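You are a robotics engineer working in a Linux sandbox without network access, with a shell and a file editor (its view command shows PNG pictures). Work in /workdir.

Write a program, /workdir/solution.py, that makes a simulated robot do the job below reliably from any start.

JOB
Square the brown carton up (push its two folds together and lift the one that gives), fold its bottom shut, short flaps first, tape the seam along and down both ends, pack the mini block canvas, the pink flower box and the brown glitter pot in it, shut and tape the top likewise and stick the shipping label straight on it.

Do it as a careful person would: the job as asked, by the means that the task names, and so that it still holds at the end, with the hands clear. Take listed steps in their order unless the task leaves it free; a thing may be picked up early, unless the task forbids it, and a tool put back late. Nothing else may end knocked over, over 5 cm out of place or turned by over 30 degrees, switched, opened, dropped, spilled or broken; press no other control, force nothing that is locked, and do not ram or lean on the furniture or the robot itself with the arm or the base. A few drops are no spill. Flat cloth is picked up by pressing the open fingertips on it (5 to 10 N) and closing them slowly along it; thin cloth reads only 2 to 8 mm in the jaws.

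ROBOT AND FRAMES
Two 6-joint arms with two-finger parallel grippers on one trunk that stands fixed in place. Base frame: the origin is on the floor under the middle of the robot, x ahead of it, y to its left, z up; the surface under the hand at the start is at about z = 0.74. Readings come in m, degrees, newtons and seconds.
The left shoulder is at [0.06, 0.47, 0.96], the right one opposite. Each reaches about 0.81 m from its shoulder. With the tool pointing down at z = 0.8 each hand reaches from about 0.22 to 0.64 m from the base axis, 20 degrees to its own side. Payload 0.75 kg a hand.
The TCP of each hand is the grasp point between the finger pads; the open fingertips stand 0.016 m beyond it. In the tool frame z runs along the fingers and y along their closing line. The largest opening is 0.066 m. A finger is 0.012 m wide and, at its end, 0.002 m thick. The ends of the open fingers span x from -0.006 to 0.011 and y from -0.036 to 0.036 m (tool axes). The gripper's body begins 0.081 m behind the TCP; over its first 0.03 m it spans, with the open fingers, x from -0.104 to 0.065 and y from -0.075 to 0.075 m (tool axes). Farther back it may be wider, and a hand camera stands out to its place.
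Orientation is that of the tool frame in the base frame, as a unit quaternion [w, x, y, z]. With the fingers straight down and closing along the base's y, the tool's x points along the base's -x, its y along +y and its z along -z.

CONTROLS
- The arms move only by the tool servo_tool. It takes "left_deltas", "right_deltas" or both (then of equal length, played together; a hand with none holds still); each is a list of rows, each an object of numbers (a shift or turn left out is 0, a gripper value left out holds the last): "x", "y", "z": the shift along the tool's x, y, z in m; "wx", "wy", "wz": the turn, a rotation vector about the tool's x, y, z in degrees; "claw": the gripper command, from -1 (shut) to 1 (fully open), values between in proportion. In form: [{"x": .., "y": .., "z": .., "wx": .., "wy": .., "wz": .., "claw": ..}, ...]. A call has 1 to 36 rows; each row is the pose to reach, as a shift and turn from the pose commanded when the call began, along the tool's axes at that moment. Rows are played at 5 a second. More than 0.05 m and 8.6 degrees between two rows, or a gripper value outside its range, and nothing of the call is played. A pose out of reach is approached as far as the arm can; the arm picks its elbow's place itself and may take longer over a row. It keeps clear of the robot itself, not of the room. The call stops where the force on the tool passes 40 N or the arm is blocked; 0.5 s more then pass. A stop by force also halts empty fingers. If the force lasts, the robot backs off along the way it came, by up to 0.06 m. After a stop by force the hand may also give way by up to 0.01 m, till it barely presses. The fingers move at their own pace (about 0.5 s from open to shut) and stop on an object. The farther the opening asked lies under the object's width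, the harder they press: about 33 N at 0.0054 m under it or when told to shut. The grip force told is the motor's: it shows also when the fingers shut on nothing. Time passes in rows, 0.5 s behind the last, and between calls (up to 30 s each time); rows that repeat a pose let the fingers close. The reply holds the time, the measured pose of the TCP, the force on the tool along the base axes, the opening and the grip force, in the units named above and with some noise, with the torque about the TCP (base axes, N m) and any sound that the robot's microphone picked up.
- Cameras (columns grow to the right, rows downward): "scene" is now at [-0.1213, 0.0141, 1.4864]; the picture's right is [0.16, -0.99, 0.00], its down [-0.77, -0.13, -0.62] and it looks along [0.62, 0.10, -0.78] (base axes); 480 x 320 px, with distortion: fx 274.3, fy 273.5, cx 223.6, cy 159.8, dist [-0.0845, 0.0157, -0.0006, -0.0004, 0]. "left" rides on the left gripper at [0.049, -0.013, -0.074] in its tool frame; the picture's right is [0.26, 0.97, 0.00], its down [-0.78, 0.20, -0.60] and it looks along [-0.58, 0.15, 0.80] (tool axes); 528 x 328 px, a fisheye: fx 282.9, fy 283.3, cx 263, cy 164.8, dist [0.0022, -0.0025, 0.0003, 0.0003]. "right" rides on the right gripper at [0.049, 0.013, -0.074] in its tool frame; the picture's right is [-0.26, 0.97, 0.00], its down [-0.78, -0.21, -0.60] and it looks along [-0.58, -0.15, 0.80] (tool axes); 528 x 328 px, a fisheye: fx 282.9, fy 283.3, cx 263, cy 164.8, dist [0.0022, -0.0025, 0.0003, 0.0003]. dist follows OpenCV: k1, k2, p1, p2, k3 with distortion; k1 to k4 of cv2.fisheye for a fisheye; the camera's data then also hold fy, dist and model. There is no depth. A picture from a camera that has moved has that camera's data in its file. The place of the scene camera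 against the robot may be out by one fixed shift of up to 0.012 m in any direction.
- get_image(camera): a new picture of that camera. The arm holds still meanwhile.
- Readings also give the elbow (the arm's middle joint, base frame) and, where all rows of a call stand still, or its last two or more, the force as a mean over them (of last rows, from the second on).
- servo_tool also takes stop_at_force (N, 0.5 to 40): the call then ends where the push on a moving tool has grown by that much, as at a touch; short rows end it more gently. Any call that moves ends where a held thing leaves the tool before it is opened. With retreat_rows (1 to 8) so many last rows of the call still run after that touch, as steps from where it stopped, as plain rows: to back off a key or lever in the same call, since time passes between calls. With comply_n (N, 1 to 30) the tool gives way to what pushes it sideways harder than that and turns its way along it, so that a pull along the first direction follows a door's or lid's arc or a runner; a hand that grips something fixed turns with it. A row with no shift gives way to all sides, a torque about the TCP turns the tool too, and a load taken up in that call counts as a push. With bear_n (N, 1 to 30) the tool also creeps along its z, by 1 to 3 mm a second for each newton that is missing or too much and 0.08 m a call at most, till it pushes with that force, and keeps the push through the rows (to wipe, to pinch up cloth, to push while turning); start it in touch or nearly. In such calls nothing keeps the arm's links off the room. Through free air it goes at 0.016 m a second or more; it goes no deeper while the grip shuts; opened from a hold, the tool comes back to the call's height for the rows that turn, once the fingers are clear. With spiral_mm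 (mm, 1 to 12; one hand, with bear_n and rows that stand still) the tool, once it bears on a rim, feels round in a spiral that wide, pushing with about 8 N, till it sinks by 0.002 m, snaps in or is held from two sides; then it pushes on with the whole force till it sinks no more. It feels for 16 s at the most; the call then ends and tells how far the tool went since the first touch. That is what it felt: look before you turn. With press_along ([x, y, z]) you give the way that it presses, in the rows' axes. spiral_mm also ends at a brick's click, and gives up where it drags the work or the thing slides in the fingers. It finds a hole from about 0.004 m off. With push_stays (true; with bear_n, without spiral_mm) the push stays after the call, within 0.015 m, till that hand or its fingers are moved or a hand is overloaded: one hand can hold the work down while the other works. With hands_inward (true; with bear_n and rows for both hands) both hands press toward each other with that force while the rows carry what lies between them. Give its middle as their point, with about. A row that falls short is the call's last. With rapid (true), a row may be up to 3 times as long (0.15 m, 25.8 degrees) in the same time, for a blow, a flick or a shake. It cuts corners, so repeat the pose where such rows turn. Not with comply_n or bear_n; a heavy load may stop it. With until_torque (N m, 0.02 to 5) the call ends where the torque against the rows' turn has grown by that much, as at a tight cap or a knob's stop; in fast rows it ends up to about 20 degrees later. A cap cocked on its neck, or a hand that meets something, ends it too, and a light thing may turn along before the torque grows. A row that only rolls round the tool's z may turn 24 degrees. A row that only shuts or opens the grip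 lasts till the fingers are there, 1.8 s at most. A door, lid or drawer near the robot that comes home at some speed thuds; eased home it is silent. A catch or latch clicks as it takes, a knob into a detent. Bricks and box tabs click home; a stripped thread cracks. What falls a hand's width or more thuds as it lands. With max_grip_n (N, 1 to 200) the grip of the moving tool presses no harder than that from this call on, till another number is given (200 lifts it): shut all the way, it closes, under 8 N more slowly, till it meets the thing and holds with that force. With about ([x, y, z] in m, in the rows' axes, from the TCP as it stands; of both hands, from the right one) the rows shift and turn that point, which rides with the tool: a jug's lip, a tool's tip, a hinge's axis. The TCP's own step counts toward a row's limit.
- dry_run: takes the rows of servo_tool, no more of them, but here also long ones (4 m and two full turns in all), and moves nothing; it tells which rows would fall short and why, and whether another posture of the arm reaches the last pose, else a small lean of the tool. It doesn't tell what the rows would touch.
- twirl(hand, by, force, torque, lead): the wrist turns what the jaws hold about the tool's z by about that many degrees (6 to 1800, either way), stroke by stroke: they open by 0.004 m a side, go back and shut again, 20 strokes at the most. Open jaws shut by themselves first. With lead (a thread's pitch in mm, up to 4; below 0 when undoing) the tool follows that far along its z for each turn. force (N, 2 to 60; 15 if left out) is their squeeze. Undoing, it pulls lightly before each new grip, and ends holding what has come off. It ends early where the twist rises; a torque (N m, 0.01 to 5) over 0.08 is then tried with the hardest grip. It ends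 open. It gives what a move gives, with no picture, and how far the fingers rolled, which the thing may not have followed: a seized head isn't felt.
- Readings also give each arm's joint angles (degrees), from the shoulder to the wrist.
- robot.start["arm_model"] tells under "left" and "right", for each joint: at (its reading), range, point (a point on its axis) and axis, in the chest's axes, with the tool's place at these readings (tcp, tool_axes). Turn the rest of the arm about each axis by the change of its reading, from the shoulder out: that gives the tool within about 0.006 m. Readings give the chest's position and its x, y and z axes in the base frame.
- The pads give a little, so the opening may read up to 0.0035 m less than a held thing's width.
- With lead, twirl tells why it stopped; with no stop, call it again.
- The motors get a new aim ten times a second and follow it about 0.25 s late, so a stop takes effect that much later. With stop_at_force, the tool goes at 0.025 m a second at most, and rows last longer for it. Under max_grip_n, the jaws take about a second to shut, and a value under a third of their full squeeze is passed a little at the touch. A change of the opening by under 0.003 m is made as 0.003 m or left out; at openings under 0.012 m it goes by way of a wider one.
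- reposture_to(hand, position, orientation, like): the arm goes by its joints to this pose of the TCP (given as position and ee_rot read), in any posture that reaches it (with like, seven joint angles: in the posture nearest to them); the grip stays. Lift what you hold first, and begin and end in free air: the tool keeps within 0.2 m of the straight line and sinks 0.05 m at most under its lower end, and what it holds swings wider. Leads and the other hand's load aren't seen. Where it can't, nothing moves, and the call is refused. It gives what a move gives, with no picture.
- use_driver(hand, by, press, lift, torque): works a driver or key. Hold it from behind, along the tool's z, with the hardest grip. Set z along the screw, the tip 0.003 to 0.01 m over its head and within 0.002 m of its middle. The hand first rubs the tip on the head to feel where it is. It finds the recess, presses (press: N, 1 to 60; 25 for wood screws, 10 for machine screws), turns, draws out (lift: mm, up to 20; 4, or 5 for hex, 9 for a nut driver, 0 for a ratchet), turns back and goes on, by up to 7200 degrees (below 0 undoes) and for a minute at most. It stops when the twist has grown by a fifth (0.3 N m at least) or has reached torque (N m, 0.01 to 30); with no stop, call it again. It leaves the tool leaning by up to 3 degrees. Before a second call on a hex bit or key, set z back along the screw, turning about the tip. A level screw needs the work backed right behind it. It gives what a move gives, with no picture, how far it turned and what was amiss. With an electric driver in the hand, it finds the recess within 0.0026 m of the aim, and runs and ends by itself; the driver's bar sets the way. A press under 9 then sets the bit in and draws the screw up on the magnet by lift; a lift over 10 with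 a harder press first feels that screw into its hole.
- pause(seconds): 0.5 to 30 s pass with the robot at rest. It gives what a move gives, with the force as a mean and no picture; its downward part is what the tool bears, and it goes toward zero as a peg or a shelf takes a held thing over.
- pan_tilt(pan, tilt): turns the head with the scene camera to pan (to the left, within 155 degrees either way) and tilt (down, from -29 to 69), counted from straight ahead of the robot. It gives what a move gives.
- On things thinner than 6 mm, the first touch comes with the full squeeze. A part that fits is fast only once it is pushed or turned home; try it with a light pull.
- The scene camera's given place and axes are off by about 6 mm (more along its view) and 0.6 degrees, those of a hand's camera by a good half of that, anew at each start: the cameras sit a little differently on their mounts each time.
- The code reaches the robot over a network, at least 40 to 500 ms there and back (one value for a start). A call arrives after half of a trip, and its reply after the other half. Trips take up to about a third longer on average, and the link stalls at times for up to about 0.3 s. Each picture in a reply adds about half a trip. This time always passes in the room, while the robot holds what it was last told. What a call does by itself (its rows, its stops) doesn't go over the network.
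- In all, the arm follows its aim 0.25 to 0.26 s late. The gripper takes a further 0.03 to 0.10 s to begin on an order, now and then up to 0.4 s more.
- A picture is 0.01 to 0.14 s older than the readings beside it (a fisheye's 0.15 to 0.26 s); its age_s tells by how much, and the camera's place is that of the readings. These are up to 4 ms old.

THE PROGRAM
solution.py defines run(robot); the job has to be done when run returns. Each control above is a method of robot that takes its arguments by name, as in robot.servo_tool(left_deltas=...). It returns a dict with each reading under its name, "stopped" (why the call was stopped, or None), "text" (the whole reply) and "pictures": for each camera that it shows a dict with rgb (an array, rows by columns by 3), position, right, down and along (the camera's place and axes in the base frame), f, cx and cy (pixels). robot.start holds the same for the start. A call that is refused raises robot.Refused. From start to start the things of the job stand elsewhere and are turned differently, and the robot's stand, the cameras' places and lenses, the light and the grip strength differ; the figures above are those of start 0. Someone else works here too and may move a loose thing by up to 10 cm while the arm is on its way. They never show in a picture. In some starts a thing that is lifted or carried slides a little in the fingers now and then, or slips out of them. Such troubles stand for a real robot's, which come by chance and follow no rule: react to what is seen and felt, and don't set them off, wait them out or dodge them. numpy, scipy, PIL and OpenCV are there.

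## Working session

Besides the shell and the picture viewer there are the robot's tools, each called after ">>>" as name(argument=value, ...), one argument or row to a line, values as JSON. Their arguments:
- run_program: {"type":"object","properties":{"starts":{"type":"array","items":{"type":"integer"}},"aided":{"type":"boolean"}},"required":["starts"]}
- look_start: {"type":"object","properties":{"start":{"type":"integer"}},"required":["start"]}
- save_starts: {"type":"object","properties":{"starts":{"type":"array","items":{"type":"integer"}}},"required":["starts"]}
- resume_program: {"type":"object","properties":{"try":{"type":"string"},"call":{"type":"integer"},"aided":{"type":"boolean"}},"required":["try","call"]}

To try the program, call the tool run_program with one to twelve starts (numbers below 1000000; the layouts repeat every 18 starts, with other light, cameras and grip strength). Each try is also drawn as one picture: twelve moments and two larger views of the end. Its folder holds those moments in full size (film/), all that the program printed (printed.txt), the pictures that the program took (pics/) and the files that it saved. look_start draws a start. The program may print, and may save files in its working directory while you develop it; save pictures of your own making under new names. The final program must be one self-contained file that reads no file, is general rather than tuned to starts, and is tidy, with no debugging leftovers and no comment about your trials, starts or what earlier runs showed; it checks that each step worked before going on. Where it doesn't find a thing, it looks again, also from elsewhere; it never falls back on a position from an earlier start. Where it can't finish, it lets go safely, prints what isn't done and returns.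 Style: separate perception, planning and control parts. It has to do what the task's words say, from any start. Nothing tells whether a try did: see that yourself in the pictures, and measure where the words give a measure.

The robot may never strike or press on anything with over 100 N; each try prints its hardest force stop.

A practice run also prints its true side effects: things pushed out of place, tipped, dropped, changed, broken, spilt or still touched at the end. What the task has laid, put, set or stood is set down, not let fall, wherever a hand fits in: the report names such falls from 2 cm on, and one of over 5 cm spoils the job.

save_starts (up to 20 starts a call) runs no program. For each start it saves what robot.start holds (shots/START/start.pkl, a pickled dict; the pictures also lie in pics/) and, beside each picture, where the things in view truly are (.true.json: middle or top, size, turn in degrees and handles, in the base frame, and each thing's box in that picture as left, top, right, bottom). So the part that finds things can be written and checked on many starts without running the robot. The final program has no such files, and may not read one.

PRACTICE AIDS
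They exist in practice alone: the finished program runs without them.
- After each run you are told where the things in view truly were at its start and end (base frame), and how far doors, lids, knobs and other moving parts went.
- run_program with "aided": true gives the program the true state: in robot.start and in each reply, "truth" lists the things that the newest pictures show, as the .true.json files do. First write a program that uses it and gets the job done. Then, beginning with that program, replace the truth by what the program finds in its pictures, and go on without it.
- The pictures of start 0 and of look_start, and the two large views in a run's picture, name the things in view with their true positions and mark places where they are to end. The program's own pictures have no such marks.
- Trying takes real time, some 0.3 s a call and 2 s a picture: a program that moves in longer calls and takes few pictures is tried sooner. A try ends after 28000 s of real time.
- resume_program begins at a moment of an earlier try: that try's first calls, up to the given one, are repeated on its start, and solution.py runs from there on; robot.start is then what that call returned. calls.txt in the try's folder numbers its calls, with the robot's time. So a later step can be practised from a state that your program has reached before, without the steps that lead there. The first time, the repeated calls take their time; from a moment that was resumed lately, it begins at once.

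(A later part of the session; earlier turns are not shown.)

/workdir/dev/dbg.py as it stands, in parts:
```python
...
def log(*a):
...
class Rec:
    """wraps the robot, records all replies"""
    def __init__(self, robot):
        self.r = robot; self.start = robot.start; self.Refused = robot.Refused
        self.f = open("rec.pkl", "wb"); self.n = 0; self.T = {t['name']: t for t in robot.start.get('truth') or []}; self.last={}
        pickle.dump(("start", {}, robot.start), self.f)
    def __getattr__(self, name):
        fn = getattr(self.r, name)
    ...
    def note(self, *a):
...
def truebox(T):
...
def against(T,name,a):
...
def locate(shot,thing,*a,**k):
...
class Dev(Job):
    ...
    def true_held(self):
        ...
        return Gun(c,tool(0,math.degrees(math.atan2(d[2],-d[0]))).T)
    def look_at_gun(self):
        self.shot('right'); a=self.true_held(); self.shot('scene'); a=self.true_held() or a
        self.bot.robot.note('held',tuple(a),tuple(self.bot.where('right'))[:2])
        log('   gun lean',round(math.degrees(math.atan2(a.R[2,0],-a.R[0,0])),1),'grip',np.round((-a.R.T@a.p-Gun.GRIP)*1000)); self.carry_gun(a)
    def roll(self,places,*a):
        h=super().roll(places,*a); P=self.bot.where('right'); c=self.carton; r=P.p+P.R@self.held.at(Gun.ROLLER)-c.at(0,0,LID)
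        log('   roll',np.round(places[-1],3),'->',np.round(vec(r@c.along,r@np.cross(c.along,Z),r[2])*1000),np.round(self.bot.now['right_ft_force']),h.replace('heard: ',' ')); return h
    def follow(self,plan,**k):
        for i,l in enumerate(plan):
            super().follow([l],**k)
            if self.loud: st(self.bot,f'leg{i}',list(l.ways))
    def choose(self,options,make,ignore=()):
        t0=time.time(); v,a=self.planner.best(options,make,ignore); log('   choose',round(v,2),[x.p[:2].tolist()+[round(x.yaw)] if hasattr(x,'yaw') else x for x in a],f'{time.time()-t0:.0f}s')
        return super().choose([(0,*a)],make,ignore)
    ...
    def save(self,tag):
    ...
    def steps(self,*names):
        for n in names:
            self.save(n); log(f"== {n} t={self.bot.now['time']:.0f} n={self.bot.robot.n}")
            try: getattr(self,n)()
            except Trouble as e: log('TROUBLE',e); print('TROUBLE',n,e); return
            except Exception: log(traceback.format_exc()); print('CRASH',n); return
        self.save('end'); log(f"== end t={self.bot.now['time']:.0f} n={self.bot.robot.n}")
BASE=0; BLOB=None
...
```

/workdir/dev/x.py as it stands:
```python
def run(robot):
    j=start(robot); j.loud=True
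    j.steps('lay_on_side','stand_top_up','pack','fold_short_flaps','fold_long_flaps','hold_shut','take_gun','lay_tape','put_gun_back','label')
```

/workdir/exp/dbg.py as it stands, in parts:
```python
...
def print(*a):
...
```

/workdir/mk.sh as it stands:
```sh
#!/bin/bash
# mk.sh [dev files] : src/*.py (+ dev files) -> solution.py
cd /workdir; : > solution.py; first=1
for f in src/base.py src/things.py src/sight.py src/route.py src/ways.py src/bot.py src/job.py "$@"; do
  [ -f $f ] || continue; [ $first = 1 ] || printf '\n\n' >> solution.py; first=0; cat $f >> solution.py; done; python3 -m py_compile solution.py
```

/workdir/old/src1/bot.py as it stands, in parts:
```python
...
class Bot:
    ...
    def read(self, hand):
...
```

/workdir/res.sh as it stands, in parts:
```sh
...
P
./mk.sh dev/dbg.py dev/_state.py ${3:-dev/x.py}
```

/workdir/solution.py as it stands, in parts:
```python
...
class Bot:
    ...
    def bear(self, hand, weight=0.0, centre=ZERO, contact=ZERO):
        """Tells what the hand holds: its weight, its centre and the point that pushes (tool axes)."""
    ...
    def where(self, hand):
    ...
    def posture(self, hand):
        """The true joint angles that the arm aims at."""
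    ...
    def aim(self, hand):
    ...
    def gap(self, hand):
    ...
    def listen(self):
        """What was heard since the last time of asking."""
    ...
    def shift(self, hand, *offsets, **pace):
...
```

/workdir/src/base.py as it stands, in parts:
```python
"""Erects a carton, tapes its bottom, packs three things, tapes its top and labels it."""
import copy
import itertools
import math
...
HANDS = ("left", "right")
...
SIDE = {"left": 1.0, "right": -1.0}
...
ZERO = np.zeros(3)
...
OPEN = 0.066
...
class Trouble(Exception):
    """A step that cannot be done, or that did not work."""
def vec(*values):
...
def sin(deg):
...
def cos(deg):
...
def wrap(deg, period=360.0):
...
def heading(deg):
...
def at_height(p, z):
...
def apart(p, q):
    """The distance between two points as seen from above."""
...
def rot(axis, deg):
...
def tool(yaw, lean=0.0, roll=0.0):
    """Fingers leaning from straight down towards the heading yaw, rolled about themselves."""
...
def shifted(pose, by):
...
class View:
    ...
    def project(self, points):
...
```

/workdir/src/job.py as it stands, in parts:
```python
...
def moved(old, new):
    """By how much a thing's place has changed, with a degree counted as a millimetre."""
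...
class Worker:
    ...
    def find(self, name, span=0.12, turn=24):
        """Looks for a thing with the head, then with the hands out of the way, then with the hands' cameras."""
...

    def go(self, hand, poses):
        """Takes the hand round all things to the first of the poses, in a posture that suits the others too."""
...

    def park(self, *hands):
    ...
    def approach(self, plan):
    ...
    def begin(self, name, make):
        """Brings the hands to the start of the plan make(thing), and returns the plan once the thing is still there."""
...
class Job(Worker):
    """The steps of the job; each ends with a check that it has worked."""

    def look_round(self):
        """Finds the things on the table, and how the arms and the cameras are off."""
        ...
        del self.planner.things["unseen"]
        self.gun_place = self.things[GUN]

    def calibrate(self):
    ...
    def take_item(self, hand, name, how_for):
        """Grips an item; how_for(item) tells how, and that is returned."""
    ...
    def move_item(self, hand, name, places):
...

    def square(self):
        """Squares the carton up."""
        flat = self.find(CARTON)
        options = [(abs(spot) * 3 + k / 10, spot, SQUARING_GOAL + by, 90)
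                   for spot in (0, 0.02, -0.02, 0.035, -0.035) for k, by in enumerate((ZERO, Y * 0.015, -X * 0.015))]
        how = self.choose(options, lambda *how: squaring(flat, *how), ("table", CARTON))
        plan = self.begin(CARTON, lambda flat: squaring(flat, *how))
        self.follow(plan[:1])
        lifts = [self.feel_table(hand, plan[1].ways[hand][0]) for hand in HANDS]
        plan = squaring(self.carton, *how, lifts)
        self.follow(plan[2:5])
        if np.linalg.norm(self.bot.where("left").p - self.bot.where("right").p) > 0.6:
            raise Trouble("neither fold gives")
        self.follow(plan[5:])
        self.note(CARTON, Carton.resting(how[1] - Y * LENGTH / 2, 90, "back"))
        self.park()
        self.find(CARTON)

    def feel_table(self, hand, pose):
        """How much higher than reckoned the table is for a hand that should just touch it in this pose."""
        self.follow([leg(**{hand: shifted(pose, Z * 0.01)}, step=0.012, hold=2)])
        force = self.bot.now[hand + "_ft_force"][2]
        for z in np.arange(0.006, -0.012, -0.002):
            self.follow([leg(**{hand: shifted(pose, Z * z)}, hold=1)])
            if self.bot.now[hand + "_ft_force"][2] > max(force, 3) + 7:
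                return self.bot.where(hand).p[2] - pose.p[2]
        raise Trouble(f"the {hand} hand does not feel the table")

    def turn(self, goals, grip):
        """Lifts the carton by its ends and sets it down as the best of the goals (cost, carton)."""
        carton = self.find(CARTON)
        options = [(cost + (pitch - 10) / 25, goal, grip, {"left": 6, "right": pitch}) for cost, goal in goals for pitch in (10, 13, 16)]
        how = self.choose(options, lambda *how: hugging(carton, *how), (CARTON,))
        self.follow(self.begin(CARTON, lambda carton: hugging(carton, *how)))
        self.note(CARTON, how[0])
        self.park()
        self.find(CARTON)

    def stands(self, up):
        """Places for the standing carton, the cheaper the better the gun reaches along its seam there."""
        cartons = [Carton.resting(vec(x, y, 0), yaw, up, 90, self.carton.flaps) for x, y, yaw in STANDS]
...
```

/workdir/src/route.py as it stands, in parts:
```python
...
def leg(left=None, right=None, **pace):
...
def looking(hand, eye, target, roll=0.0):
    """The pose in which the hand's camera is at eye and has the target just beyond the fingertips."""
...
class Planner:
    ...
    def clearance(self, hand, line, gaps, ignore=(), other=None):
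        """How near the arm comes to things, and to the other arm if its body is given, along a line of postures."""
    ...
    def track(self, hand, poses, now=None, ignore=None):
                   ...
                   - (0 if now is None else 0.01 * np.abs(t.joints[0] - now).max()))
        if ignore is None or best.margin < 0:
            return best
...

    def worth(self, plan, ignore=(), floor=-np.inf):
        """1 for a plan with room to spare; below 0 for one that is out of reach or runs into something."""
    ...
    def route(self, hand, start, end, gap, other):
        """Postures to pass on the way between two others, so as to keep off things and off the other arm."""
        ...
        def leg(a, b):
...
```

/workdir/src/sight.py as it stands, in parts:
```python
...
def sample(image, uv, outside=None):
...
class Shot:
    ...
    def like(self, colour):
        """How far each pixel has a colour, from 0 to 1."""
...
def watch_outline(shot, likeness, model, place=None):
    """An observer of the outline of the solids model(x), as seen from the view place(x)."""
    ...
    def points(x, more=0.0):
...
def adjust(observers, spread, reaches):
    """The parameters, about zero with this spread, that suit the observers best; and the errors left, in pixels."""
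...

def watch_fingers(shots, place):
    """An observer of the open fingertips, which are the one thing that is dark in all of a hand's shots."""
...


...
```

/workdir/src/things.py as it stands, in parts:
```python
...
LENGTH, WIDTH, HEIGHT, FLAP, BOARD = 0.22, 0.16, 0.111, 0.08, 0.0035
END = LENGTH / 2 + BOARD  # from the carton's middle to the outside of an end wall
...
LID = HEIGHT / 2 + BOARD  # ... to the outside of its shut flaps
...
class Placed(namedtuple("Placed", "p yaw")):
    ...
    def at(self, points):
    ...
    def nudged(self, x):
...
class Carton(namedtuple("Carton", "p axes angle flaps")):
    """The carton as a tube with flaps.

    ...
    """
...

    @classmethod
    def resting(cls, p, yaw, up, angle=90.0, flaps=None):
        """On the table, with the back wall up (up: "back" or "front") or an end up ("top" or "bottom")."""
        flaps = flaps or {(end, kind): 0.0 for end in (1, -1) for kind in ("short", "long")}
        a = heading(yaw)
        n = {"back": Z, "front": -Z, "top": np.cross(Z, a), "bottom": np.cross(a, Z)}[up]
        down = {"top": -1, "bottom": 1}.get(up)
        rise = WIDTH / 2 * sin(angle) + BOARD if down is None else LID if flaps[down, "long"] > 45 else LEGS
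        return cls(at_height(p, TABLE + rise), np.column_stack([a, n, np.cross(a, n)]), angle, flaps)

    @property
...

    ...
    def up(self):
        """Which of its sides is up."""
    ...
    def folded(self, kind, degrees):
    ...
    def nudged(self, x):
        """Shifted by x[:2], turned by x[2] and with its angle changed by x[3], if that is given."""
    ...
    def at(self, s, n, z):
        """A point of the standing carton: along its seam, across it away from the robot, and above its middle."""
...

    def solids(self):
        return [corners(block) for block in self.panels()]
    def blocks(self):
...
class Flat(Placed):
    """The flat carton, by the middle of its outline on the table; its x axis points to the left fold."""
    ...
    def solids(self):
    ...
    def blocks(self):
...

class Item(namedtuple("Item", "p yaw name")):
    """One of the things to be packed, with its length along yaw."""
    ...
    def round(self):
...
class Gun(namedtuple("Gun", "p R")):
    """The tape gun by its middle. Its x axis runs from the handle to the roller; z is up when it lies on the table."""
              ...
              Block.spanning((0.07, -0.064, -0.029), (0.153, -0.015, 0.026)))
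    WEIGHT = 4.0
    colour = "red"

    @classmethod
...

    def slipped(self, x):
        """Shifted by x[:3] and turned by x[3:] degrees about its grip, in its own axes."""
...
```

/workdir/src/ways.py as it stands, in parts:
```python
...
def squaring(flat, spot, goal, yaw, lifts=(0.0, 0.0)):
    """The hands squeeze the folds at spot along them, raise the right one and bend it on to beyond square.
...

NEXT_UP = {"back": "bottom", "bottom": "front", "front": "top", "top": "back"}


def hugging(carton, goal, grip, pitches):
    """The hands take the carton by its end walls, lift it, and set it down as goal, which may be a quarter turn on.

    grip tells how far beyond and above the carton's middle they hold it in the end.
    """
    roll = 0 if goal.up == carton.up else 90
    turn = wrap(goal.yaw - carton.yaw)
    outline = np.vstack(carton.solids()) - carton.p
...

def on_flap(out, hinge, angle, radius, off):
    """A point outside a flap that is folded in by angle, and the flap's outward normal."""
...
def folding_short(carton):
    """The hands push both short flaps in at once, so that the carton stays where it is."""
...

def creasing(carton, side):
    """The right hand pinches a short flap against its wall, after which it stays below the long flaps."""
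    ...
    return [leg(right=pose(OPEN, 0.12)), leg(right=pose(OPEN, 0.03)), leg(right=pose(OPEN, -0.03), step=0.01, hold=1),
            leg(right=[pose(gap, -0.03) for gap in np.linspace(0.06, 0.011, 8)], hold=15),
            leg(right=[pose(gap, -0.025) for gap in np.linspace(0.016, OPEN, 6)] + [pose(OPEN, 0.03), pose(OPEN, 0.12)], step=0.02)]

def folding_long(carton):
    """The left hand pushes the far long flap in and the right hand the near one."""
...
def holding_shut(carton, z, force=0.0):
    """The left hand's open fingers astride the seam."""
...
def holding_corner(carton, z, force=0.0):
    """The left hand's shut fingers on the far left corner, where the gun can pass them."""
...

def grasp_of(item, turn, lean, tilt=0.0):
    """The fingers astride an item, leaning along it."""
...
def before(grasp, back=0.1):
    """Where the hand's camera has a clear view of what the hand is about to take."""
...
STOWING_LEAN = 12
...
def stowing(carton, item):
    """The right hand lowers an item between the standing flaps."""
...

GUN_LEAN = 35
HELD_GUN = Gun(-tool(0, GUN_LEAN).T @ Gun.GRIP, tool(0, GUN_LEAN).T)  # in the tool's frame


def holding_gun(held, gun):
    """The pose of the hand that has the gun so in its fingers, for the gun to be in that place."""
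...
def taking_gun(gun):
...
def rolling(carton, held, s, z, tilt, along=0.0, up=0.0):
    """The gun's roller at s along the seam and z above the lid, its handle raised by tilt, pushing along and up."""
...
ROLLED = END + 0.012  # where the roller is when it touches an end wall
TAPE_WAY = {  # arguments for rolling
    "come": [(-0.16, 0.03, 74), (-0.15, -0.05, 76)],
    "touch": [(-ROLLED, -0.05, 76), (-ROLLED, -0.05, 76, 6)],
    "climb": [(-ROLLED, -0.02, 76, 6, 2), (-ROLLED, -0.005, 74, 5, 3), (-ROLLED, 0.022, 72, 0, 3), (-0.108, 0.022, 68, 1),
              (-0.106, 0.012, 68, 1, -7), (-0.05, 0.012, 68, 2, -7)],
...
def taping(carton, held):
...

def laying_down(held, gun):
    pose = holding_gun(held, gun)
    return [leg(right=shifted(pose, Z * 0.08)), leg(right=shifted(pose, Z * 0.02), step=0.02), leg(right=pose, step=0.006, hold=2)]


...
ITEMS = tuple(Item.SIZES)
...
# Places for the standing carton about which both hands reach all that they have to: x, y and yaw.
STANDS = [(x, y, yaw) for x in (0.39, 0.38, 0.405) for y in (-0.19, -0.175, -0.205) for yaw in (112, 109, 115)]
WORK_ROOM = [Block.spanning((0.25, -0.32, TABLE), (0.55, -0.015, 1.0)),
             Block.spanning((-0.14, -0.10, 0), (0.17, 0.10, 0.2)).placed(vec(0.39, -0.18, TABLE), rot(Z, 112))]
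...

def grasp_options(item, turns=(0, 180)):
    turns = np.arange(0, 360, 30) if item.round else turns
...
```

```bash
cd /workdir && grep "leg" runs/076_start9/log.txt | grep -n "g0.01[0-9]" | cut -c1-140 | head -8; python3 - <<'P'
import re
s=open('src/things.py').read()
a=s.index('    def slipped(self, x):'); b=s.index('    def solids(self):',a)
s=s[:a]+'''    @classmethod
    def held(cls, slide=0.0, droop=0.0, turn=0.0):
        """In the frame of the hand that holds it, after it has slid forwards, sunk with its nose and turned."""
        R = tool(0, cls.LEAN + droop).T @ rot(Z, turn)
        return cls(R @ (X * slide - cls.GRIP), R)

    def placed(self, p, R):
        return Gun(p + R @ self.p, R @ self.R)

'''+s[b:]
s=s.replace('''    WEIGHT = 4.0
''','''    WEIGHT = 4.0
    LEAN = 35  # of the fingers on its handle, so that the handle's tail rests against the hand's camera
''')
open('src/things.py','w').write(s)

s=open('src/sight.py').read()
s=s.replace('''def watch_fingers(shots, place):''','''def silhouette(view, solids):
    mask = np.zeros(view.rgb.shape[:2], np.int16)
    for solid in solids:
        cv2.fillConvexPoly(mask, cv2.convexHull(np.round(view.project(solid) * 16).astype(np.int32)), 1, shift=4)
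    return mask


def favours(shot, thing, rival):
    """How far a shot shows a thing rather than its rival, from -1 to 1, judged by where the two differ."""
    weights = (silhouette(shot.view, thing.solids()) - silhouette(shot.view, rival.solids())) * shot.known
    return (weights * (2 * shot.like(thing.colour) - 1)).sum() / (np.abs(weights).sum() + 20)


def gun_slip(shot, hand, slip):
    """How the gun has slipped in a hand with this pose: arguments for Gun.held, which were slip before."""
    def gun(slip, shift=ZERO):
        return Gun.held(*slip).placed(hand.p + shift, hand.R)

    for rival in itertools.product(np.arange(0, 0.045, 0.008), (0, 10, 20, 30), [slip[2]]):
        if favours(shot, gun(rival), gun(slip)) > 0.35:
            slip = vec(*rival)
    observer = watch_outline(shot, shot.like("red"), lambda x: gun(slip + x[:3], x[3:]).solids())
    return slip + adjust([observer], (0.01, 1.5, 3, 0.002, 0.002, 0.002), (6, 4, 3, 2))[0][:3]


def taped(shot, points, across):
    """For each of the points on the carton, whether it is more orange than the card on both sides of it."""
    def warmth(offsets):
        return np.median(sample(shot.warmth, shot.view.project(points[:, None] + np.outer(offsets, across))), axis=1)

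    side = np.linspace(0.042, 0.06, 5)
    return warmth(np.linspace(-0.012, 0.012, 7)) - (warmth(side) + warmth(-side)) / 2


def watch_fingers(shots, place):''')
open('src/sight.py','w').write(s)

s=open('src/ways.py').read()
s=s.replace('''GUN_LEAN = 35
HELD_GUN = Gun(-tool(0, GUN_LEAN).T @ Gun.GRIP, tool(0, GUN_LEAN).T)  # in the tool's frame


''','').replace('HELD_GUN','Gun.held()')
s=s.replace('''NEXT_UP = {"back": "bottom", "bottom": "front", "front": "top", "top": "back"}
''','''NEXT_UP = {"back": "bottom", "bottom": "front", "front": "top"}
# How far beyond and above its middle the carton is held when it is set down with that side up.
GRIPS = {"bottom": (0.035, 0), "front": (0, 0.038), "top": (0.03, 0.04)}
''')
s=s.replace('''def hugging(carton, goal, grip, pitches):
    """The hands take the carton by its end walls, lift it, and set it down as goal, which may be a quarter turn on.

    grip tells how far beyond and above the carton's middle they hold it in the end.
    """
    roll = 0 if goal.up == carton.up else 90
''','''def hugging(carton, goal, pitch):
    """The hands take the carton by its end walls, lift it, and set it down as goal, which may be a quarter turn on."""
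    roll, grip = (0, (0, 0.038)) if goal.up == carton.up else (90, GRIPS[goal.up])
    pitches = {"left": 6, "right": pitch}
''')
s=s.replace('''def on_flap(out''','''def at_tails(carton, hand, far, high):
    """The hand's camera looks at the end wall on its side."""
    side = SIDE[hand]
    return [leg(**{hand: looking(hand, carton.at(side * (END + far), 0, LID + high), carton.at(side * END, 0, LID - 0.02))})]


def on_flap(out''')
s=s.replace('''def grasp_of(item''','''def pressing_shut(carton):
    return [leg(left=holding_shut(carton, 0.1)), leg(left=holding_shut(carton, 0.055)),
            leg(left=[holding_shut(carton, 0.02, 5), holding_shut(carton, 0, 13)], step=0.008, hold=2)]


def grasp_of(item''')
s=s.replace('''def laying_down(held, gun):
    pose = holding_gun(held, gun)
    return [leg(right=shifted(pose, Z * 0.08)), leg(right=shifted(pose, Z * 0.02), step=0.02), leg(right=pose, step=0.006, hold=2)]
''','''def sealing(carton):
    """What the hands have to reach while the seam is taped."""
    return [leg(left=[holding_shut(carton, 0), holding_corner(carton, 0)])] + taping(carton, Gun.held(0.005))


def laying_down(gun, slide, droop, turn):
    """The gun is set down; if its nose has sunk, that touches first and the table raises it."""
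    pose = holding_gun(Gun.held(slide, 0, turn), gun)
    rise = 0.2 * sin(max(0.0, droop))
    return [leg(right=shifted(pose, Z * (rise + 0.05))), leg(right=shifted(pose, Z * (rise + 0.015)), step=0.015),
            leg(right=pose, step=0.006, hold=2)]
''')
s=s.replace('''            leg(right=[pose(gap, -0.03) for gap in np.linspace(0.06, 0.011, 8)], hold=15),
''','''            leg(right=[pose(gap, -0.03) for gap in np.linspace(0.06, 0.02, 7)]), leg(right=pose(PINCH, -0.03), hold=12),
''').replace('def creasing(','PINCH = 0.011\n\n\ndef creasing(')
s=s.replace('''STANDS = [(x, y, yaw) for x in (0.39, 0.38, 0.405) for y in (-0.19, -0.175, -0.205) for yaw in (112, 109, 115)]
''','''STANDS = list(itertools.product((0.385, 0.4), (-0.195, -0.18, -0.21), (112, 109, 115, 105)))
LYING_PLACES = list(itertools.product((0.42, 0.405), (-0.19, -0.175), (98, 104)))
''')
s=s.replace('''def grasp_options(item''','''def places_for(planner, carton, up):
    """Where the carton may be set down with that side up, each with a cost: the less, the better it can be taped there."""
    cartons = [Carton.resting(vec(x, y, 0), yaw, up, 90, carton.flaps) for x, y, yaw in (LYING_PLACES if up == "front" else STANDS)]
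    return [(k / 200 + (0 if up == "front" else min(1 - planner.worth(sealing(place), None), 0.6 if up != carton.up else 9)), place)
            for k, place in enumerate(cartons)]


def grasp_options(item''')
open('src/ways.py','w').write(s)

s=open('src/job.py').read()
a=s.index('    def square(self):')
s=s[:a]+'''    def square(self):
        """Squares the carton up."""
        flat = self.find(CARTON)
        options = [(abs(spot) * 3 + k / 10, spot, SQUARING_GOAL + by, 90)
                   for spot in (0, 0.02, -0.02, 0.035, -0.035) for k, by in enumerate((ZERO, Y * 0.015, -X * 0.015))]
        how = self.choose(options, lambda *how: squaring(flat, *how), ("table", CARTON))
        plan = self.begin(CARTON, lambda flat: squaring(flat, *how))
        self.follow(plan[:1])
        lifts = [self.feel_table(hand, plan[1].ways[hand][0]) for hand in HANDS]
        flat = self.carton
        plan = squaring(flat, *how, lifts)
        self.follow(plan[2:5])
        opening = Carton.resting(flat.at((Flat.FOLD - (LENGTH + WIDTH * cos(30)) / 2, 0, 0)), flat.yaw, "back", 30)
        if self.sure(opening, tilted(flat, 12)) < 0:
            self.follow(plan[3:4] + plan[1:2])
            raise Trouble("the right fold does not give")
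        self.follow(plan[5:])
        self.note(CARTON, Carton.resting(how[1] - Y * (LENGTH / 2 + 0.015), 90, "back", 82))
        self.park()
        self.find(CARTON)

    def feel_table(self, hand, pose):
        """How much higher than reckoned the table is for a hand that should just touch it in this pose."""
        self.follow([leg(**{hand: shifted(pose, Z * 0.01)}, step=0.012, hold=2)])
        force = self.bot.now[hand + "_ft_force"][2]
        for z in np.arange(0.006, -0.012, -0.002):
            self.follow([leg(**{hand: shifted(pose, Z * z)}, hold=1)])
            if self.bot.now[hand + "_ft_force"][2] > max(force, 3) + 7:
                return self.bot.where(hand).p[2] - pose.p[2]
        raise Trouble(f"the {hand} hand does not feel the table")

    def shift_carton(self, up):
        """Lifts the carton by its ends and sets it down in a good place, with that side up."""
        carton = self.find(CARTON)
        options = [(cost + (pitch - 10) / 25, goal, pitch) for cost, goal in places_for(self.planner, carton, up) for pitch in (10, 13, 16)]
        goal, pitch = self.choose(options, lambda *how: hugging(carton, *how), (CARTON,))
        plan = self.begin(CARTON, lambda carton: hugging(carton, goal, pitch))
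        try:
            self.follow(plan)
            self.note(CARTON, goal)
        finally:
            self.let_go()
            self.recognise(goal, carton._replace(angle=90))

    def turn_up(self, up):
        for _ in range(3):
            if self.carton.up != up:
                self.shift_carton(NEXT_UP[self.carton.up])
        if self.carton.up != up:
            raise Trouble("the carton does not turn over")

    def straighten(self, make):
        """Moves the carton to a better place if the hands do not reach all of the plan make(carton)."""
        if self.planner.worth(make(self.find(CARTON)), None) < 0.2:
            self.shift_carton(self.carton.up)

    def fold_short_flaps(self):
        self.straighten(lambda carton: folding_short(carton) + folding_long(carton))
        self.follow(self.begin(CARTON, folding_short), lenient=True)
        self.note(CARTON, self.carton.folded("short", 75))
        self.park("left")
        for side in (-1, 1):
            plan = self.begin(CARTON, lambda carton: creasing(carton, side))
            self.follow(plan[1:-1], lenient=True)
            pinched = self.bot.gap("right") > PINCH + 0.0015
            self.follow(plan[-1:], lenient=True)
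            if not pinched:
                raise Trouble("a short flap is not folded in")
        self.note(CARTON, self.carton.folded("short", 95))

    def fold_long_flaps(self):
        self.follow(self.begin(CARTON, folding_long)[1:], lenient=True)
        self.note(CARTON, self.carton.folded("long", 48))
        self.park()
        carton = self.find(CARTON)
        if self.sure(carton, carton.folded("long", 0)) < 0:
            self.note(CARTON, carton.folded("long", 0))
            raise Trouble("the long flaps are not folded in")

    def hold_shut(self):
        self.follow(self.begin(CARTON, pressing_shut))
        if self.bot.where("left").p[2] - self.bot.aim("left").p[2] > 0.01:
            raise Trouble("the long flaps do not go down")
        self.note(CARTON, self.carton.folded("long", 90))

    def carry_gun(self, slip):
        """Takes note of how the gun has slipped in the right hand, or with None that it has left it."""
        self.slip = slip
        if slip is None:
            self.bot.bear("right")
            self.planner.load["right"] = np.zeros((0, 3))
        else:
            held = Gun.held(*slip)
            self.bot.bear("right", Gun.WEIGHT, held.at(Gun.CENTRE), held.at(Gun.ROLLER))
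            self.planner.load["right"] = np.vstack([block.points(0.03) for block in held.blocks()])
            self.planner.things.pop(GUN, None)

    def look_at_gun(self):
        """Looks how the gun lies in the hand, and tells whether it can be worked with."""
        self.carry_gun(gun_slip(self.shot("scene"), self.bot.where("right"), self.slip))
        return self.slip[1] < 8

    def take_gun(self):
        for _ in range(5):
            old = self.find(GUN, turn=60)
            self.approach(taking_gun(old))
            gun = self.spot(GUN, self.shot("right"), 0.035, 12)
            if gun and moved(old, gun) < 0.02:
                self.gun_home = self.gun_home or gun
                self.follow(taking_gun(gun)[1:])
                self.bot.grip("right", 0.0, 4)
                self.carry_gun(np.zeros(3))
                if not self.bot.shift("right", Z * 0.035, step=0.012, hold=1) and self.look_at_gun() and self.slip[0] < 0.008:
                    return
                self.lay_gun(gun)
            self.park("right")
        raise Trouble("the right hand gets no hold of the tape gun")

    def lay_gun(self, place):
        if self.bot.gap("right") > 0.01:
            self.approach(laying_down(place, *self.slip))
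            self.look_at_gun()
            plan = laying_down(place, *self.slip)
            self.follow(plan[:2])
            self.carry_gun(None)
            self.follow(plan[2:], lenient=True)
            self.note(GUN, place)
        self.carry_gun(None)
        self.note(GUN, self.things[GUN])
        self.bot.grip("right", 0.053, 3)
        self.back_off("right", Z * 0.1)

    def put_gun_back(self):
        """Lays the gun where it lay; while the carton has yet to be turned over, no nearer to it than leaves room for that."""
        aside = np.clip(self.gun_home.p[1] + 0.5, 0, 0.08) if self.carton.up == "bottom" else 0.0
        place = self.gun_home.nudged((0, -aside, 0))
        for _ in range(3):
            if self.slip is not None:
                self.lay_gun(place)
            self.park("right")
            gun = self.find(GUN, turn=60)
            if apart(gun.p, place.p) < 0.03 and abs(wrap(gun.yaw - place.yaw)) < 18:
                return
            self.take_gun()
        raise Trouble("the tape gun is not back in its place")

    def roll(self, places, step=0.006):
        """Takes the gun's roller through places; returns what was heard meanwhile."""
        self.bot.listen()
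        self.follow([leg(right=[rolling(self.carton, Gun.held(*self.slip), *place) for place in places], step=step, turn=4, hold=2)])
        return self.bot.listen()

    def lay_tape(self):
        """Rolls tape up the right end, along the seam and down the left end, while the left hand holds the carton."""
        self.find(CARTON, 0.04, 8)
        self.approach(taping(self.carton, Gun.held(*self.slip)))
        self.roll(TAPE_WAY["come"], 0.015)
        if not self.look_at_gun():
            raise Trouble("the tape gun has slipped in the hand")
        self.roll(TAPE_WAY["touch"])
        self.roll(TAPE_WAY["climb"])
        self.bot.shift("left", Z * 0.03, step=0.01)
        self.follow([leg(left=holding_corner(self.carton, 0.03))])
        self.roll(TAPE_WAY["cross"])
        self.look_at_gun()
        self.follow([leg(left=[holding_corner(self.carton, 0), holding_corner(self.carton, 0, 10)], step=0.008, hold=2)])
        self.roll(TAPE_WAY["round"])
        for force in range(3, 9):
            if "rip" in self.roll([(ROLLED, -0.008, 28, -force)]):
                break
        down = [(z, 28, -force, -1) for z in (-0.018, -0.028, -0.038, -0.048, -0.055)]
        if not any("snap" in self.roll([(ROLLED, *place)]) for place in down + [(-0.055, tilt, -force) for tilt in range(34, 59, 6)]):
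            raise Trouble("the tape is not cut")
        self.roll(TAPE_WAY["leave"], 0.015)
        self.back_off("left", Z * 0.025 + self.carton.along * 0.02)
        self.park("left")

    def is_taped(self):
        """Whether the flaps stay shut, and tape shows all along the seam and on both ends."""
        carton, across = self.find(CARTON), np.cross(self.carton.along, Z)
        shot = self.shot("scene")
        found = [taped(shot, np.array([carton.at(s, 0, LID) for s in np.linspace(-0.1, 0.1, 11)]), across)]
        for hand in HANDS:
            options = [(abs(far - 0.14) + abs(high - 0.06), far, high) for far in (0.14, 0.11, 0.17) for high in (0.06, 0.1, 0.14)]
            self.approach(at_tails(carton, hand, *self.choose(options, lambda *how: at_tails(carton, hand, *how))))
            tail = np.array([carton.at(SIDE[hand] * END, 0, LID - z) for z in np.arange(0.012, 0.08, 0.006)])
            found.append(taped(self.shot(hand), tail, across))
            self.park(hand)
        self.found = found
        return self.sure(carton, carton.folded("long", 48)) > 0

    def tape(self):
        self.straighten(sealing)
        self.hold_shut()
        self.take_gun()
        self.lay_tape()
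        self.put_gun_back()
        if not self.is_taped():
            raise Trouble("the tape is not all on")

    def pack(self, name):
        self.move_item("left", name, relays(self.planner, self.things[name]))
        self.park("left")
        carton = self.find(CARTON)
        self.take_item("right", name, lambda item: (15 - item.yaw if item.round else 180 * round((15 - item.yaw) / 180), STOWING_LEAN))
        self.planner.things.pop(name)
        plan, start = stowing(carton, self.things[name]), self.bot.aim("right")
        self.follow([leg(right=shifted(start, Z * 0.04), step=0.012),
                     leg(right=start._replace(p=at_height(start.p, plan[0].ways["right"][0].p[2])))] + plan[:-1])
        self.bot.grip("right", OPEN, 4)
        self.follow(plan[-1:])
        self.shot("right")
        self.park("right")

    def label(self):
        plan = self.begin(LABEL, taking_label)
        self.follow(plan[1:3])
        self.bot.grip("left", 0.0, 4)
        self.follow(plan[3:])
        self.shot("left"), self.shot("scene")
        self.follow(self.begin(CARTON, labelling), lenient=True)
        self.park()
        self.shot("scene")


def run(robot):
    job = Job(robot)
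'''
s=s.replace('''    def go(self, hand, poses):''','''    def sure(self, thing, rival):
        """How far the head's picture shows a thing rather than its rival."""
        return favours(self.shot("scene"), thing, rival)

    def recognise(self, *cartons):
        """Looks which of these the carton is like now."""
        shot = self.shot("scene")
        self.note(CARTON, max((locate(shot, carton, 0.12, 24) for carton in cartons), key=lambda found: found[1])[0])

    def back_off(self, hand, *offsets):
        """Shifts a hand as far as it reaches."""
        with contextlib.suppress(Trouble):
            self.bot.shift(hand, *offsets, step=0.015)

    def let_go(self):
        """Takes the hands off whatever they touch, and parks them."""
        for hand in HANDS:
            if self.planner.clearance(hand, [self.bot.posture(hand)], OPEN) < 0.015:
                back = -self.bot.aim(hand).R[:, 2] * 0.03
                self.back_off(hand, back + Z * 0.005, back + Z * 0.06)
        self.park()

    def go(self, hand, poses):''')
s=s.replace('''    def look_round(self):''','''    def __init__(self, robot):
        super().__init__(robot)
        self.slip = self.gun_home = None

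    def look_round(self):''')
s=s.replace("        self.gun_place = self.things[GUN]\n","")
open('src/job.py','w').write(s)
s=open('src/base.py').read().replace('import copy\n','import contextlib\nimport copy\n'); open('src/base.py','w').write(s)

s=open('src/things.py').read()
s=s.replace('''class Item(namedtuple''','''def tilted(flat, degrees):
    """The flat carton with its right fold raised, if it does not give."""
    fold, R = flat.at((Flat.FOLD, 0, 0)), rot(heading(flat.yaw + 90), degrees)
    carton = Carton.resting(flat.p, flat.yaw, "back", 2)
    return carton._replace(p=fold + R @ (carton.p - fold), axes=R @ carton.axes)


class Item(namedtuple''')
open('src/things.py','w').write(s)

s=open('dev/dbg.py').read()
a=s.index('    def look_at_gun(self):'); b=s.index('    def roll(self')
s=s[:a]+'''    def look_at_gun(self):
        ok=super().look_at_gun(); a=self.true_held()
        if a: self.bot.robot.note('held',tuple(a),tuple(self.bot.where('right'))[:2])
        log('   gun slip',np.round(self.slip*(1000,1,1)),a and f"true lean {math.degrees(math.atan2(a.R[2,0],-a.R[0,0]))-35:.0f} {np.round((a.R.T@a.p+Gun.GRIP)*1000)}"); return ok
    def sure(self,a,b):
        v=super().sure(a,b); log(f'   sure {v:.2f}',truebox(self.bot.robot.last)[2]); return v
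    def recognise(self,*c):
        super().recognise(*c); t=self.carton; log(f"   recognised n={self.bot.robot.n} {t.up} {t.p[:2]} {t.yaw:.0f}"+against(self.bot.robot.last,CARTON,t))
    def is_taped(self):
        v=super().is_taped(); log('   tape',*[np.round(f*100).astype(int) for f in self.found]); return v
'''+s[b:]
s=s.replace("self.held.at(Gun.ROLLER)","Gun.held(*self.slip).at(Gun.ROLLER)")
s=s.replace('''            self.save(n); log(f"== {n} t={self.bot.now['time']:.0f} n={self.bot.robot.n}")
            try: getattr(self,n)()
            except Trouble as e: log('TROUBLE',e); print('TROUBLE',n,e); return
''','''            n,*arg=n.split(':'); tag=n+''.join('_'+a.split()[-1] for a in arg); tag+='2'*(tag in self.save.__func__.__dict__); self.save.__func__.__dict__[tag]=1
            self.save(tag); log(f"== {tag} t={self.bot.now['time']:.0f} n={self.bot.robot.n}")
            try: getattr(self,n)(*arg)
            except Trouble as e: log('TROUBLE',e); print('TROUBLE',n,e); return
''').replace("self.save('end'); log(","self.save('end'); log(")
s=s.replace("def choose(self,options,make,ignore=()):","def choose(self,options,make,ignore=()):\n        options=list(options)")
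s+='''ALL=['look_round','make_room','square','turn_up:bottom','fold_short_flaps','fold_long_flaps','tape','turn_up:top']+['pack:'+n for n in ITEMS]+['fold_short_flaps','fold_long_flaps','tape','label']
'''
open('dev/dbg.py','w').write(s)
open('dev/x.py','w').write('''def run(robot):
    j=start(robot); j.steps(*ALL)
''')
s=open('src/route.py').read()
print(s.count('ignore is None'))
P
./mk.sh dev/dbg.py dev/x.py; python3 -m pyflakes solution.py 2>/dev/null | head
```

```text
56:   [leg2] t=702 n=139 | r [ 0.429 -0.285  0.836] e[-0.  3. -0.] r0.6 F[ 9.  6. -4.] g0.0115 
1
```

```bash
cd /workdir && python3 - <<'P'
from t_gun import *
for run,rng in (('075',(64,76)),('076',(136,146))):
    n=0
    for name,k,o in records(f'runs/{run}_start9'):
        if name in('note','start'): continue
        n+=1
        if rng[0]<=n<=rng[1] and name=='servo_tool': print(n,o['right_finger_gap'],o['right_finger_force'],(o['stopped'] or '')[:30],end=' | ')
    print()
P
```

```text
64 0.0658 0.2  | 65 0.0089 4.3 stopped in row 9 (right hand): | 66 0.0124 3.7 stopped in row 9 (right hand): | 67 0.0122 1.8 stopped in row 10 (right hand) | 68 0.0117 3.0  | 69 0.066 0.2  | 71 0.066 0.0  | 73 0.066 0.0  | 74 0.066 0.1  | 75 0.0115 3.4 stopped in row 9 (right hand): | 76 0.0115 2.5  | 
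136 0.066 0.1  | 137 0.0112 3.3 stopped in row 9 (right hand): | 138 0.0129 4.2 stopped in row 11 (right hand) | 139 0.0115 3.0  | 140 0.0657 0.0  | 142 0.0657 0.1  | 144 0.0657 0.0  | 145 0.0657 0.1  | 146 0.0096 4.2  | 
```

```bash
cd /workdir && sed -i 's/pinched = self.bot.gap("right") > PINCH + 0.0015/pinched = self.bot.now["right_finger_force"] > 1/' src/job.py && sed -i 's/^PINCH = 0.011$//; s/pose(PINCH, -0.03)/pose(0.011, -0.03)/' src/ways.py && python3 - <<'P'
import re
s=open('/workdir/src/ways.py').read(); s=re.sub(r'\n{4,}','\n\n\n',s); open('/workdir/src/ways.py','w').write(s)
P
./mk.sh dev/dbg.py dev/x.py; cat > lg.sh <<'E'
#!/bin/bash
# lg.sh runfolder [from-step] : short log
awk -v f="${2:-look_round}" '$0 ~ "^== "f {p=1} p' /workdir/runs/$1/log.txt | grep -v "^   \[leg" | grep -v "held thing left" | awk '/^   see/ && !/MISS/ {match($0,/err\[[^]]*\]/); e=substr($0,RSTART+4,RLENGTH-5); n=split(e,a," "); m=0; for(i=1;i<=2;i++){v=a[i]<0?-a[i]:a[i]; if(v>m)m=v}; if(m<6)next} {print}' | cut -c1-${3:-150}
E
chmod +x lg.sh
```

```text
(no output)
```

>>> run_program(
  starts=[0,6],
  aided=true,
)

```text
start 0: the program ran to its end; ended at 147 s after 90 calls; force stops 0; side effects: none; picture: runs/077_start0/film.png
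truly, at the start (base frame, m): brown carton middle [0.422, -0.118, 0.742], turned -86.0 degrees; mini block canvas middle [0.333, 0.07, 0.757], turned -72.0 degrees; brown carton inside top [0.373, -0.122, 0.823], turned -86.0 degrees; pink flower box middle [0.364, 0.203, 0.757], turned -141.0 degrees; brown glitter pot middle [0.497, 0.037, 0.76], turned -92.0 degrees; shipping label middle [0.49, 0.184, 0.815], turned -94.0 degrees; label feeder middle [0.516, 0.182, 0.777], turned -94.0 degrees; brown carton back bottom flap middle [0.339, -0.285, 0.751], turned to 0.0 degrees (shut 90.0, open 0.0); brown carton left bottom flap middle [0.328, -0.095, 0.748], turned to 0.0 degrees (shut 90.0, open 0.0); brown carton back wall middle [0.435, -0.278, 0.751], turned to 178.0 degrees (shut 90.0, open 0.0); brown carton left wall middle [0.42, -0.088, 0.748], turned to 2.0 degrees (shut 90.0, open 0.0); brown carton front bottom flap middle [0.326, -0.125, 0.742], turned to 0.0 degrees (shut 90.0, open 0.0); brown carton back top flap middle [0.531, -0.27, 0.751], turned to 0.0 degrees (shut 90.0, open 0.0); brown carton left top flap middle [0.512, -0.081, 0.748], turned to 0.0 degrees (shut 90.0, open 0.0); brown carton front top flap middle [0.518, -0.111, 0.742], turned to 0.0 degrees (shut 90.0, open 0.0); carton leaflet middle [0.728, -0.132, 0.873], turned -94.0 degrees
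truly, at the end (base frame, m): brown carton middle [0.428, -0.124, 0.742], turned -86.0 degrees; mini block canvas middle [0.333, 0.07, 0.757], turned -72.0 degrees; brown carton inside top [0.378, -0.128, 0.823], turned -86.0 degrees; pink flower box middle [0.364, 0.203, 0.757], turned -141.0 degrees; brown glitter pot middle [0.497, 0.037, 0.76], turned -92.0 degrees; shipping label middle [0.49, 0.184, 0.815], turned -94.0 degrees; brown carton left wall middle [0.426, -0.094, 0.748], turned to 2.0 degrees (shut 90.0, open 0.0); brown carton right wall middle [0.441, -0.314, 0.745], turned to 2.0 degrees (shut 90.0, open 0.0); red tape gun middle [0.53, -0.47, 0.769], turned 2.0 degrees; brown carton left top flap middle [0.518, -0.088, 0.748], turned to 0.0 degrees (shut 90.0, open 0.0); brown carton left bottom flap middle [0.333, -0.101, 0.748], turned to 0.0 degrees (shut 90.0, open 0.0); brown carton back wall middle [0.439, -0.284, 0.751], turned to 178.0 degrees (shut 90.0, open 0.0); brown carton right bottom flap middle [0.349, -0.32, 0.745], turned to 0.0 degrees (shut 90.0, open 0.0); brown carton front top flap middle [0.524, -0.118, 0.742], turned to 0.0 degrees (shut 90.0, open 0.0); brown carton front bottom flap middle [0.332, -0.131, 0.742], turned to 0.1 degrees (shut 90.0, open 0.0); brown carton back top flap middle [0.535, -0.277, 0.751], turned to 0.0 degrees (shut 90.0, open 0.0)
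truly, parts that move: brown carton back bottom flap turns from 90 (shut) to 0 (open) degrees: 0 at the start, 0 to 0 on the way, 0 at the end; brown carton left bottom flap turns from 90 (shut) to 0 (open) degrees: 0 at the start, 0 to 0 on the way, 0 at the end; brown carton back wall turns from 90 (shut) to 0 (open) degrees: 178 at the start, 172.8 to 178 on the way, 178 at the end; brown carton left wall turns from 90 (shut) to 0 (open) degrees: 2 at the start, 2 to 7.2 on the way, 2 at the end; brown carton front bottom flap turns from 90 (shut) to 0 (open) degrees: 0 at the start, 0 to 0.1 on the way, 0.1 at the end; brown carton back top flap turns from 90 (shut) to 0 (open) degrees: 0 at the start, 0 to 0 on the way, 0 at the end; brown carton left top flap turns from 90 (shut) to 0 (open) degrees: 0 at the start, 0 to 0 on the way, 0 at the end; brown carton front top flap turns from 90 (shut) to 0 (open) degrees: 0 at the start, 0 to 0 on the way, 0 at the end
TROUBLE square the right fold does not give

start 6: the program ran to its end; ended at 955 s after 453 calls; force stops 0; side effects: none; picture: runs/077_start6/film.png
truly, at the start (base frame, m): brown carton middle [0.375, -0.004, 0.742], turned -90.0 degrees; mini block canvas middle [0.35, 0.185, 0.757], turned 127.0 degrees; brown carton inside top [0.326, -0.004, 0.823], turned -90.0 degrees; pink flower box middle [0.322, 0.303, 0.757], turned -160.0 degrees; brown glitter pot middle [0.572, 0.075, 0.76], turned 75.0 degrees; shipping label middle [0.581, 0.219, 0.815], turned -87.0 degrees; brown carton left wall middle [0.375, 0.026, 0.748], turned to 2.0 degrees (shut 90.0, open 0.0); brown carton front bottom flap middle [0.279, -0.004, 0.742], turned to 0.0 degrees (shut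 90.0, open 0.0); brown carton left bottom flap middle [0.283, 0.026, 0.748], turned to 0.0 degrees (shut 90.0, open 0.0); brown carton back wall middle [0.377, -0.164, 0.751], turned to 178.0 degrees (shut 90.0, open 0.0); brown carton back bottom flap middle [0.28, -0.164, 0.751], turned to 0.0 degrees (shut 90.0, open 0.0); label feeder middle [0.607, 0.22, 0.777], turned -87.0 degrees; brown carton left top flap middle [0.468, 0.027, 0.748], turned to 0.0 degrees (shut 90.0, open 0.0); brown carton front top flap middle [0.472, -0.003, 0.742], turned to 0.0 degrees (shut 90.0, open 0.0); brown carton back top flap middle [0.473, -0.163, 0.751], turned to 0.0 degrees (shut 90.0, open 0.0); red tape gun middle [0.472, -0.401, 0.769], turned 4.0 degrees
truly, at the end (base frame, m): brown carton middle [0.455, -0.156, 0.797], turned -68.0 degrees; shipping label middle [0.581, 0.219, 0.815], turned -87.0 degrees; brown carton right top flap middle [0.405, -0.253, 0.844], turned to 97.8 degrees (shut 90.0, open 0.0); brown carton right wall middle [0.42, -0.291, 0.797], turned to 89.8 degrees (shut 90.0, open 0.0); red tape gun middle [0.468, -0.402, 0.769], turned -6.0 degrees; brown carton back top flap middle [0.34, -0.202, 0.853], turned to 90.7 degrees (shut 90.0, open 0.0); brown carton back wall middle [0.303, -0.218, 0.797], turned to 90.2 degrees (shut 90.0, open 0.0); brown carton front top flap middle [0.417, -0.172, 0.852], turned to 90.8 degrees (shut 90.0, open 0.0); label feeder middle [0.607, 0.22, 0.777], turned -87.0 degrees; brown carton left top flap middle [0.352, -0.12, 0.843], turned to 98.3 degrees (shut 90.0, open 0.0); brown carton left wall middle [0.337, -0.083, 0.797], turned to 89.8 degrees (shut 90.0, open 0.0)
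truly, parts that move: brown carton left wall turns from 90 (shut) to 0 (open) degrees: 2 at the start, 2 to 135 on the way, 89.8 at the end; brown carton front bottom flap turns from 90 (shut) to 0 (open) degrees: 0 at the start, 0 to 90.8 on the way, 90 at the end; brown carton left bottom flap turns from 90 (shut) to 0 (open) degrees: 0 at the start, 0 to 165.7 on the way, 89.7 at the end; brown carton back wall turns from 90 (shut) to 0 (open) degrees: 178 at the start, 45 to 178 on the way, 90.2 at the end; brown carton back bottom flap turns from 90 (shut) to 0 (open) degrees: 0 at the start, 0 to 90.8 on the way, 90.2 at the end; brown carton left top flap turns from 90 (shut) to 0 (open) degrees: 0 at the start, 0 to 165.4 on the way, 98.3 at the end; brown carton front top flap turns from 90 (shut) to 0 (open) degrees: 0 at the start, -1.3 to 90.8 on the way, 90.8 at the end; brown carton back top flap turns from 90 (shut) to 0 (open) degrees: 0 at the start, 0 to 90.8 on the way, 90.7 at the end
TROUBLE tape the tape is not all on
```

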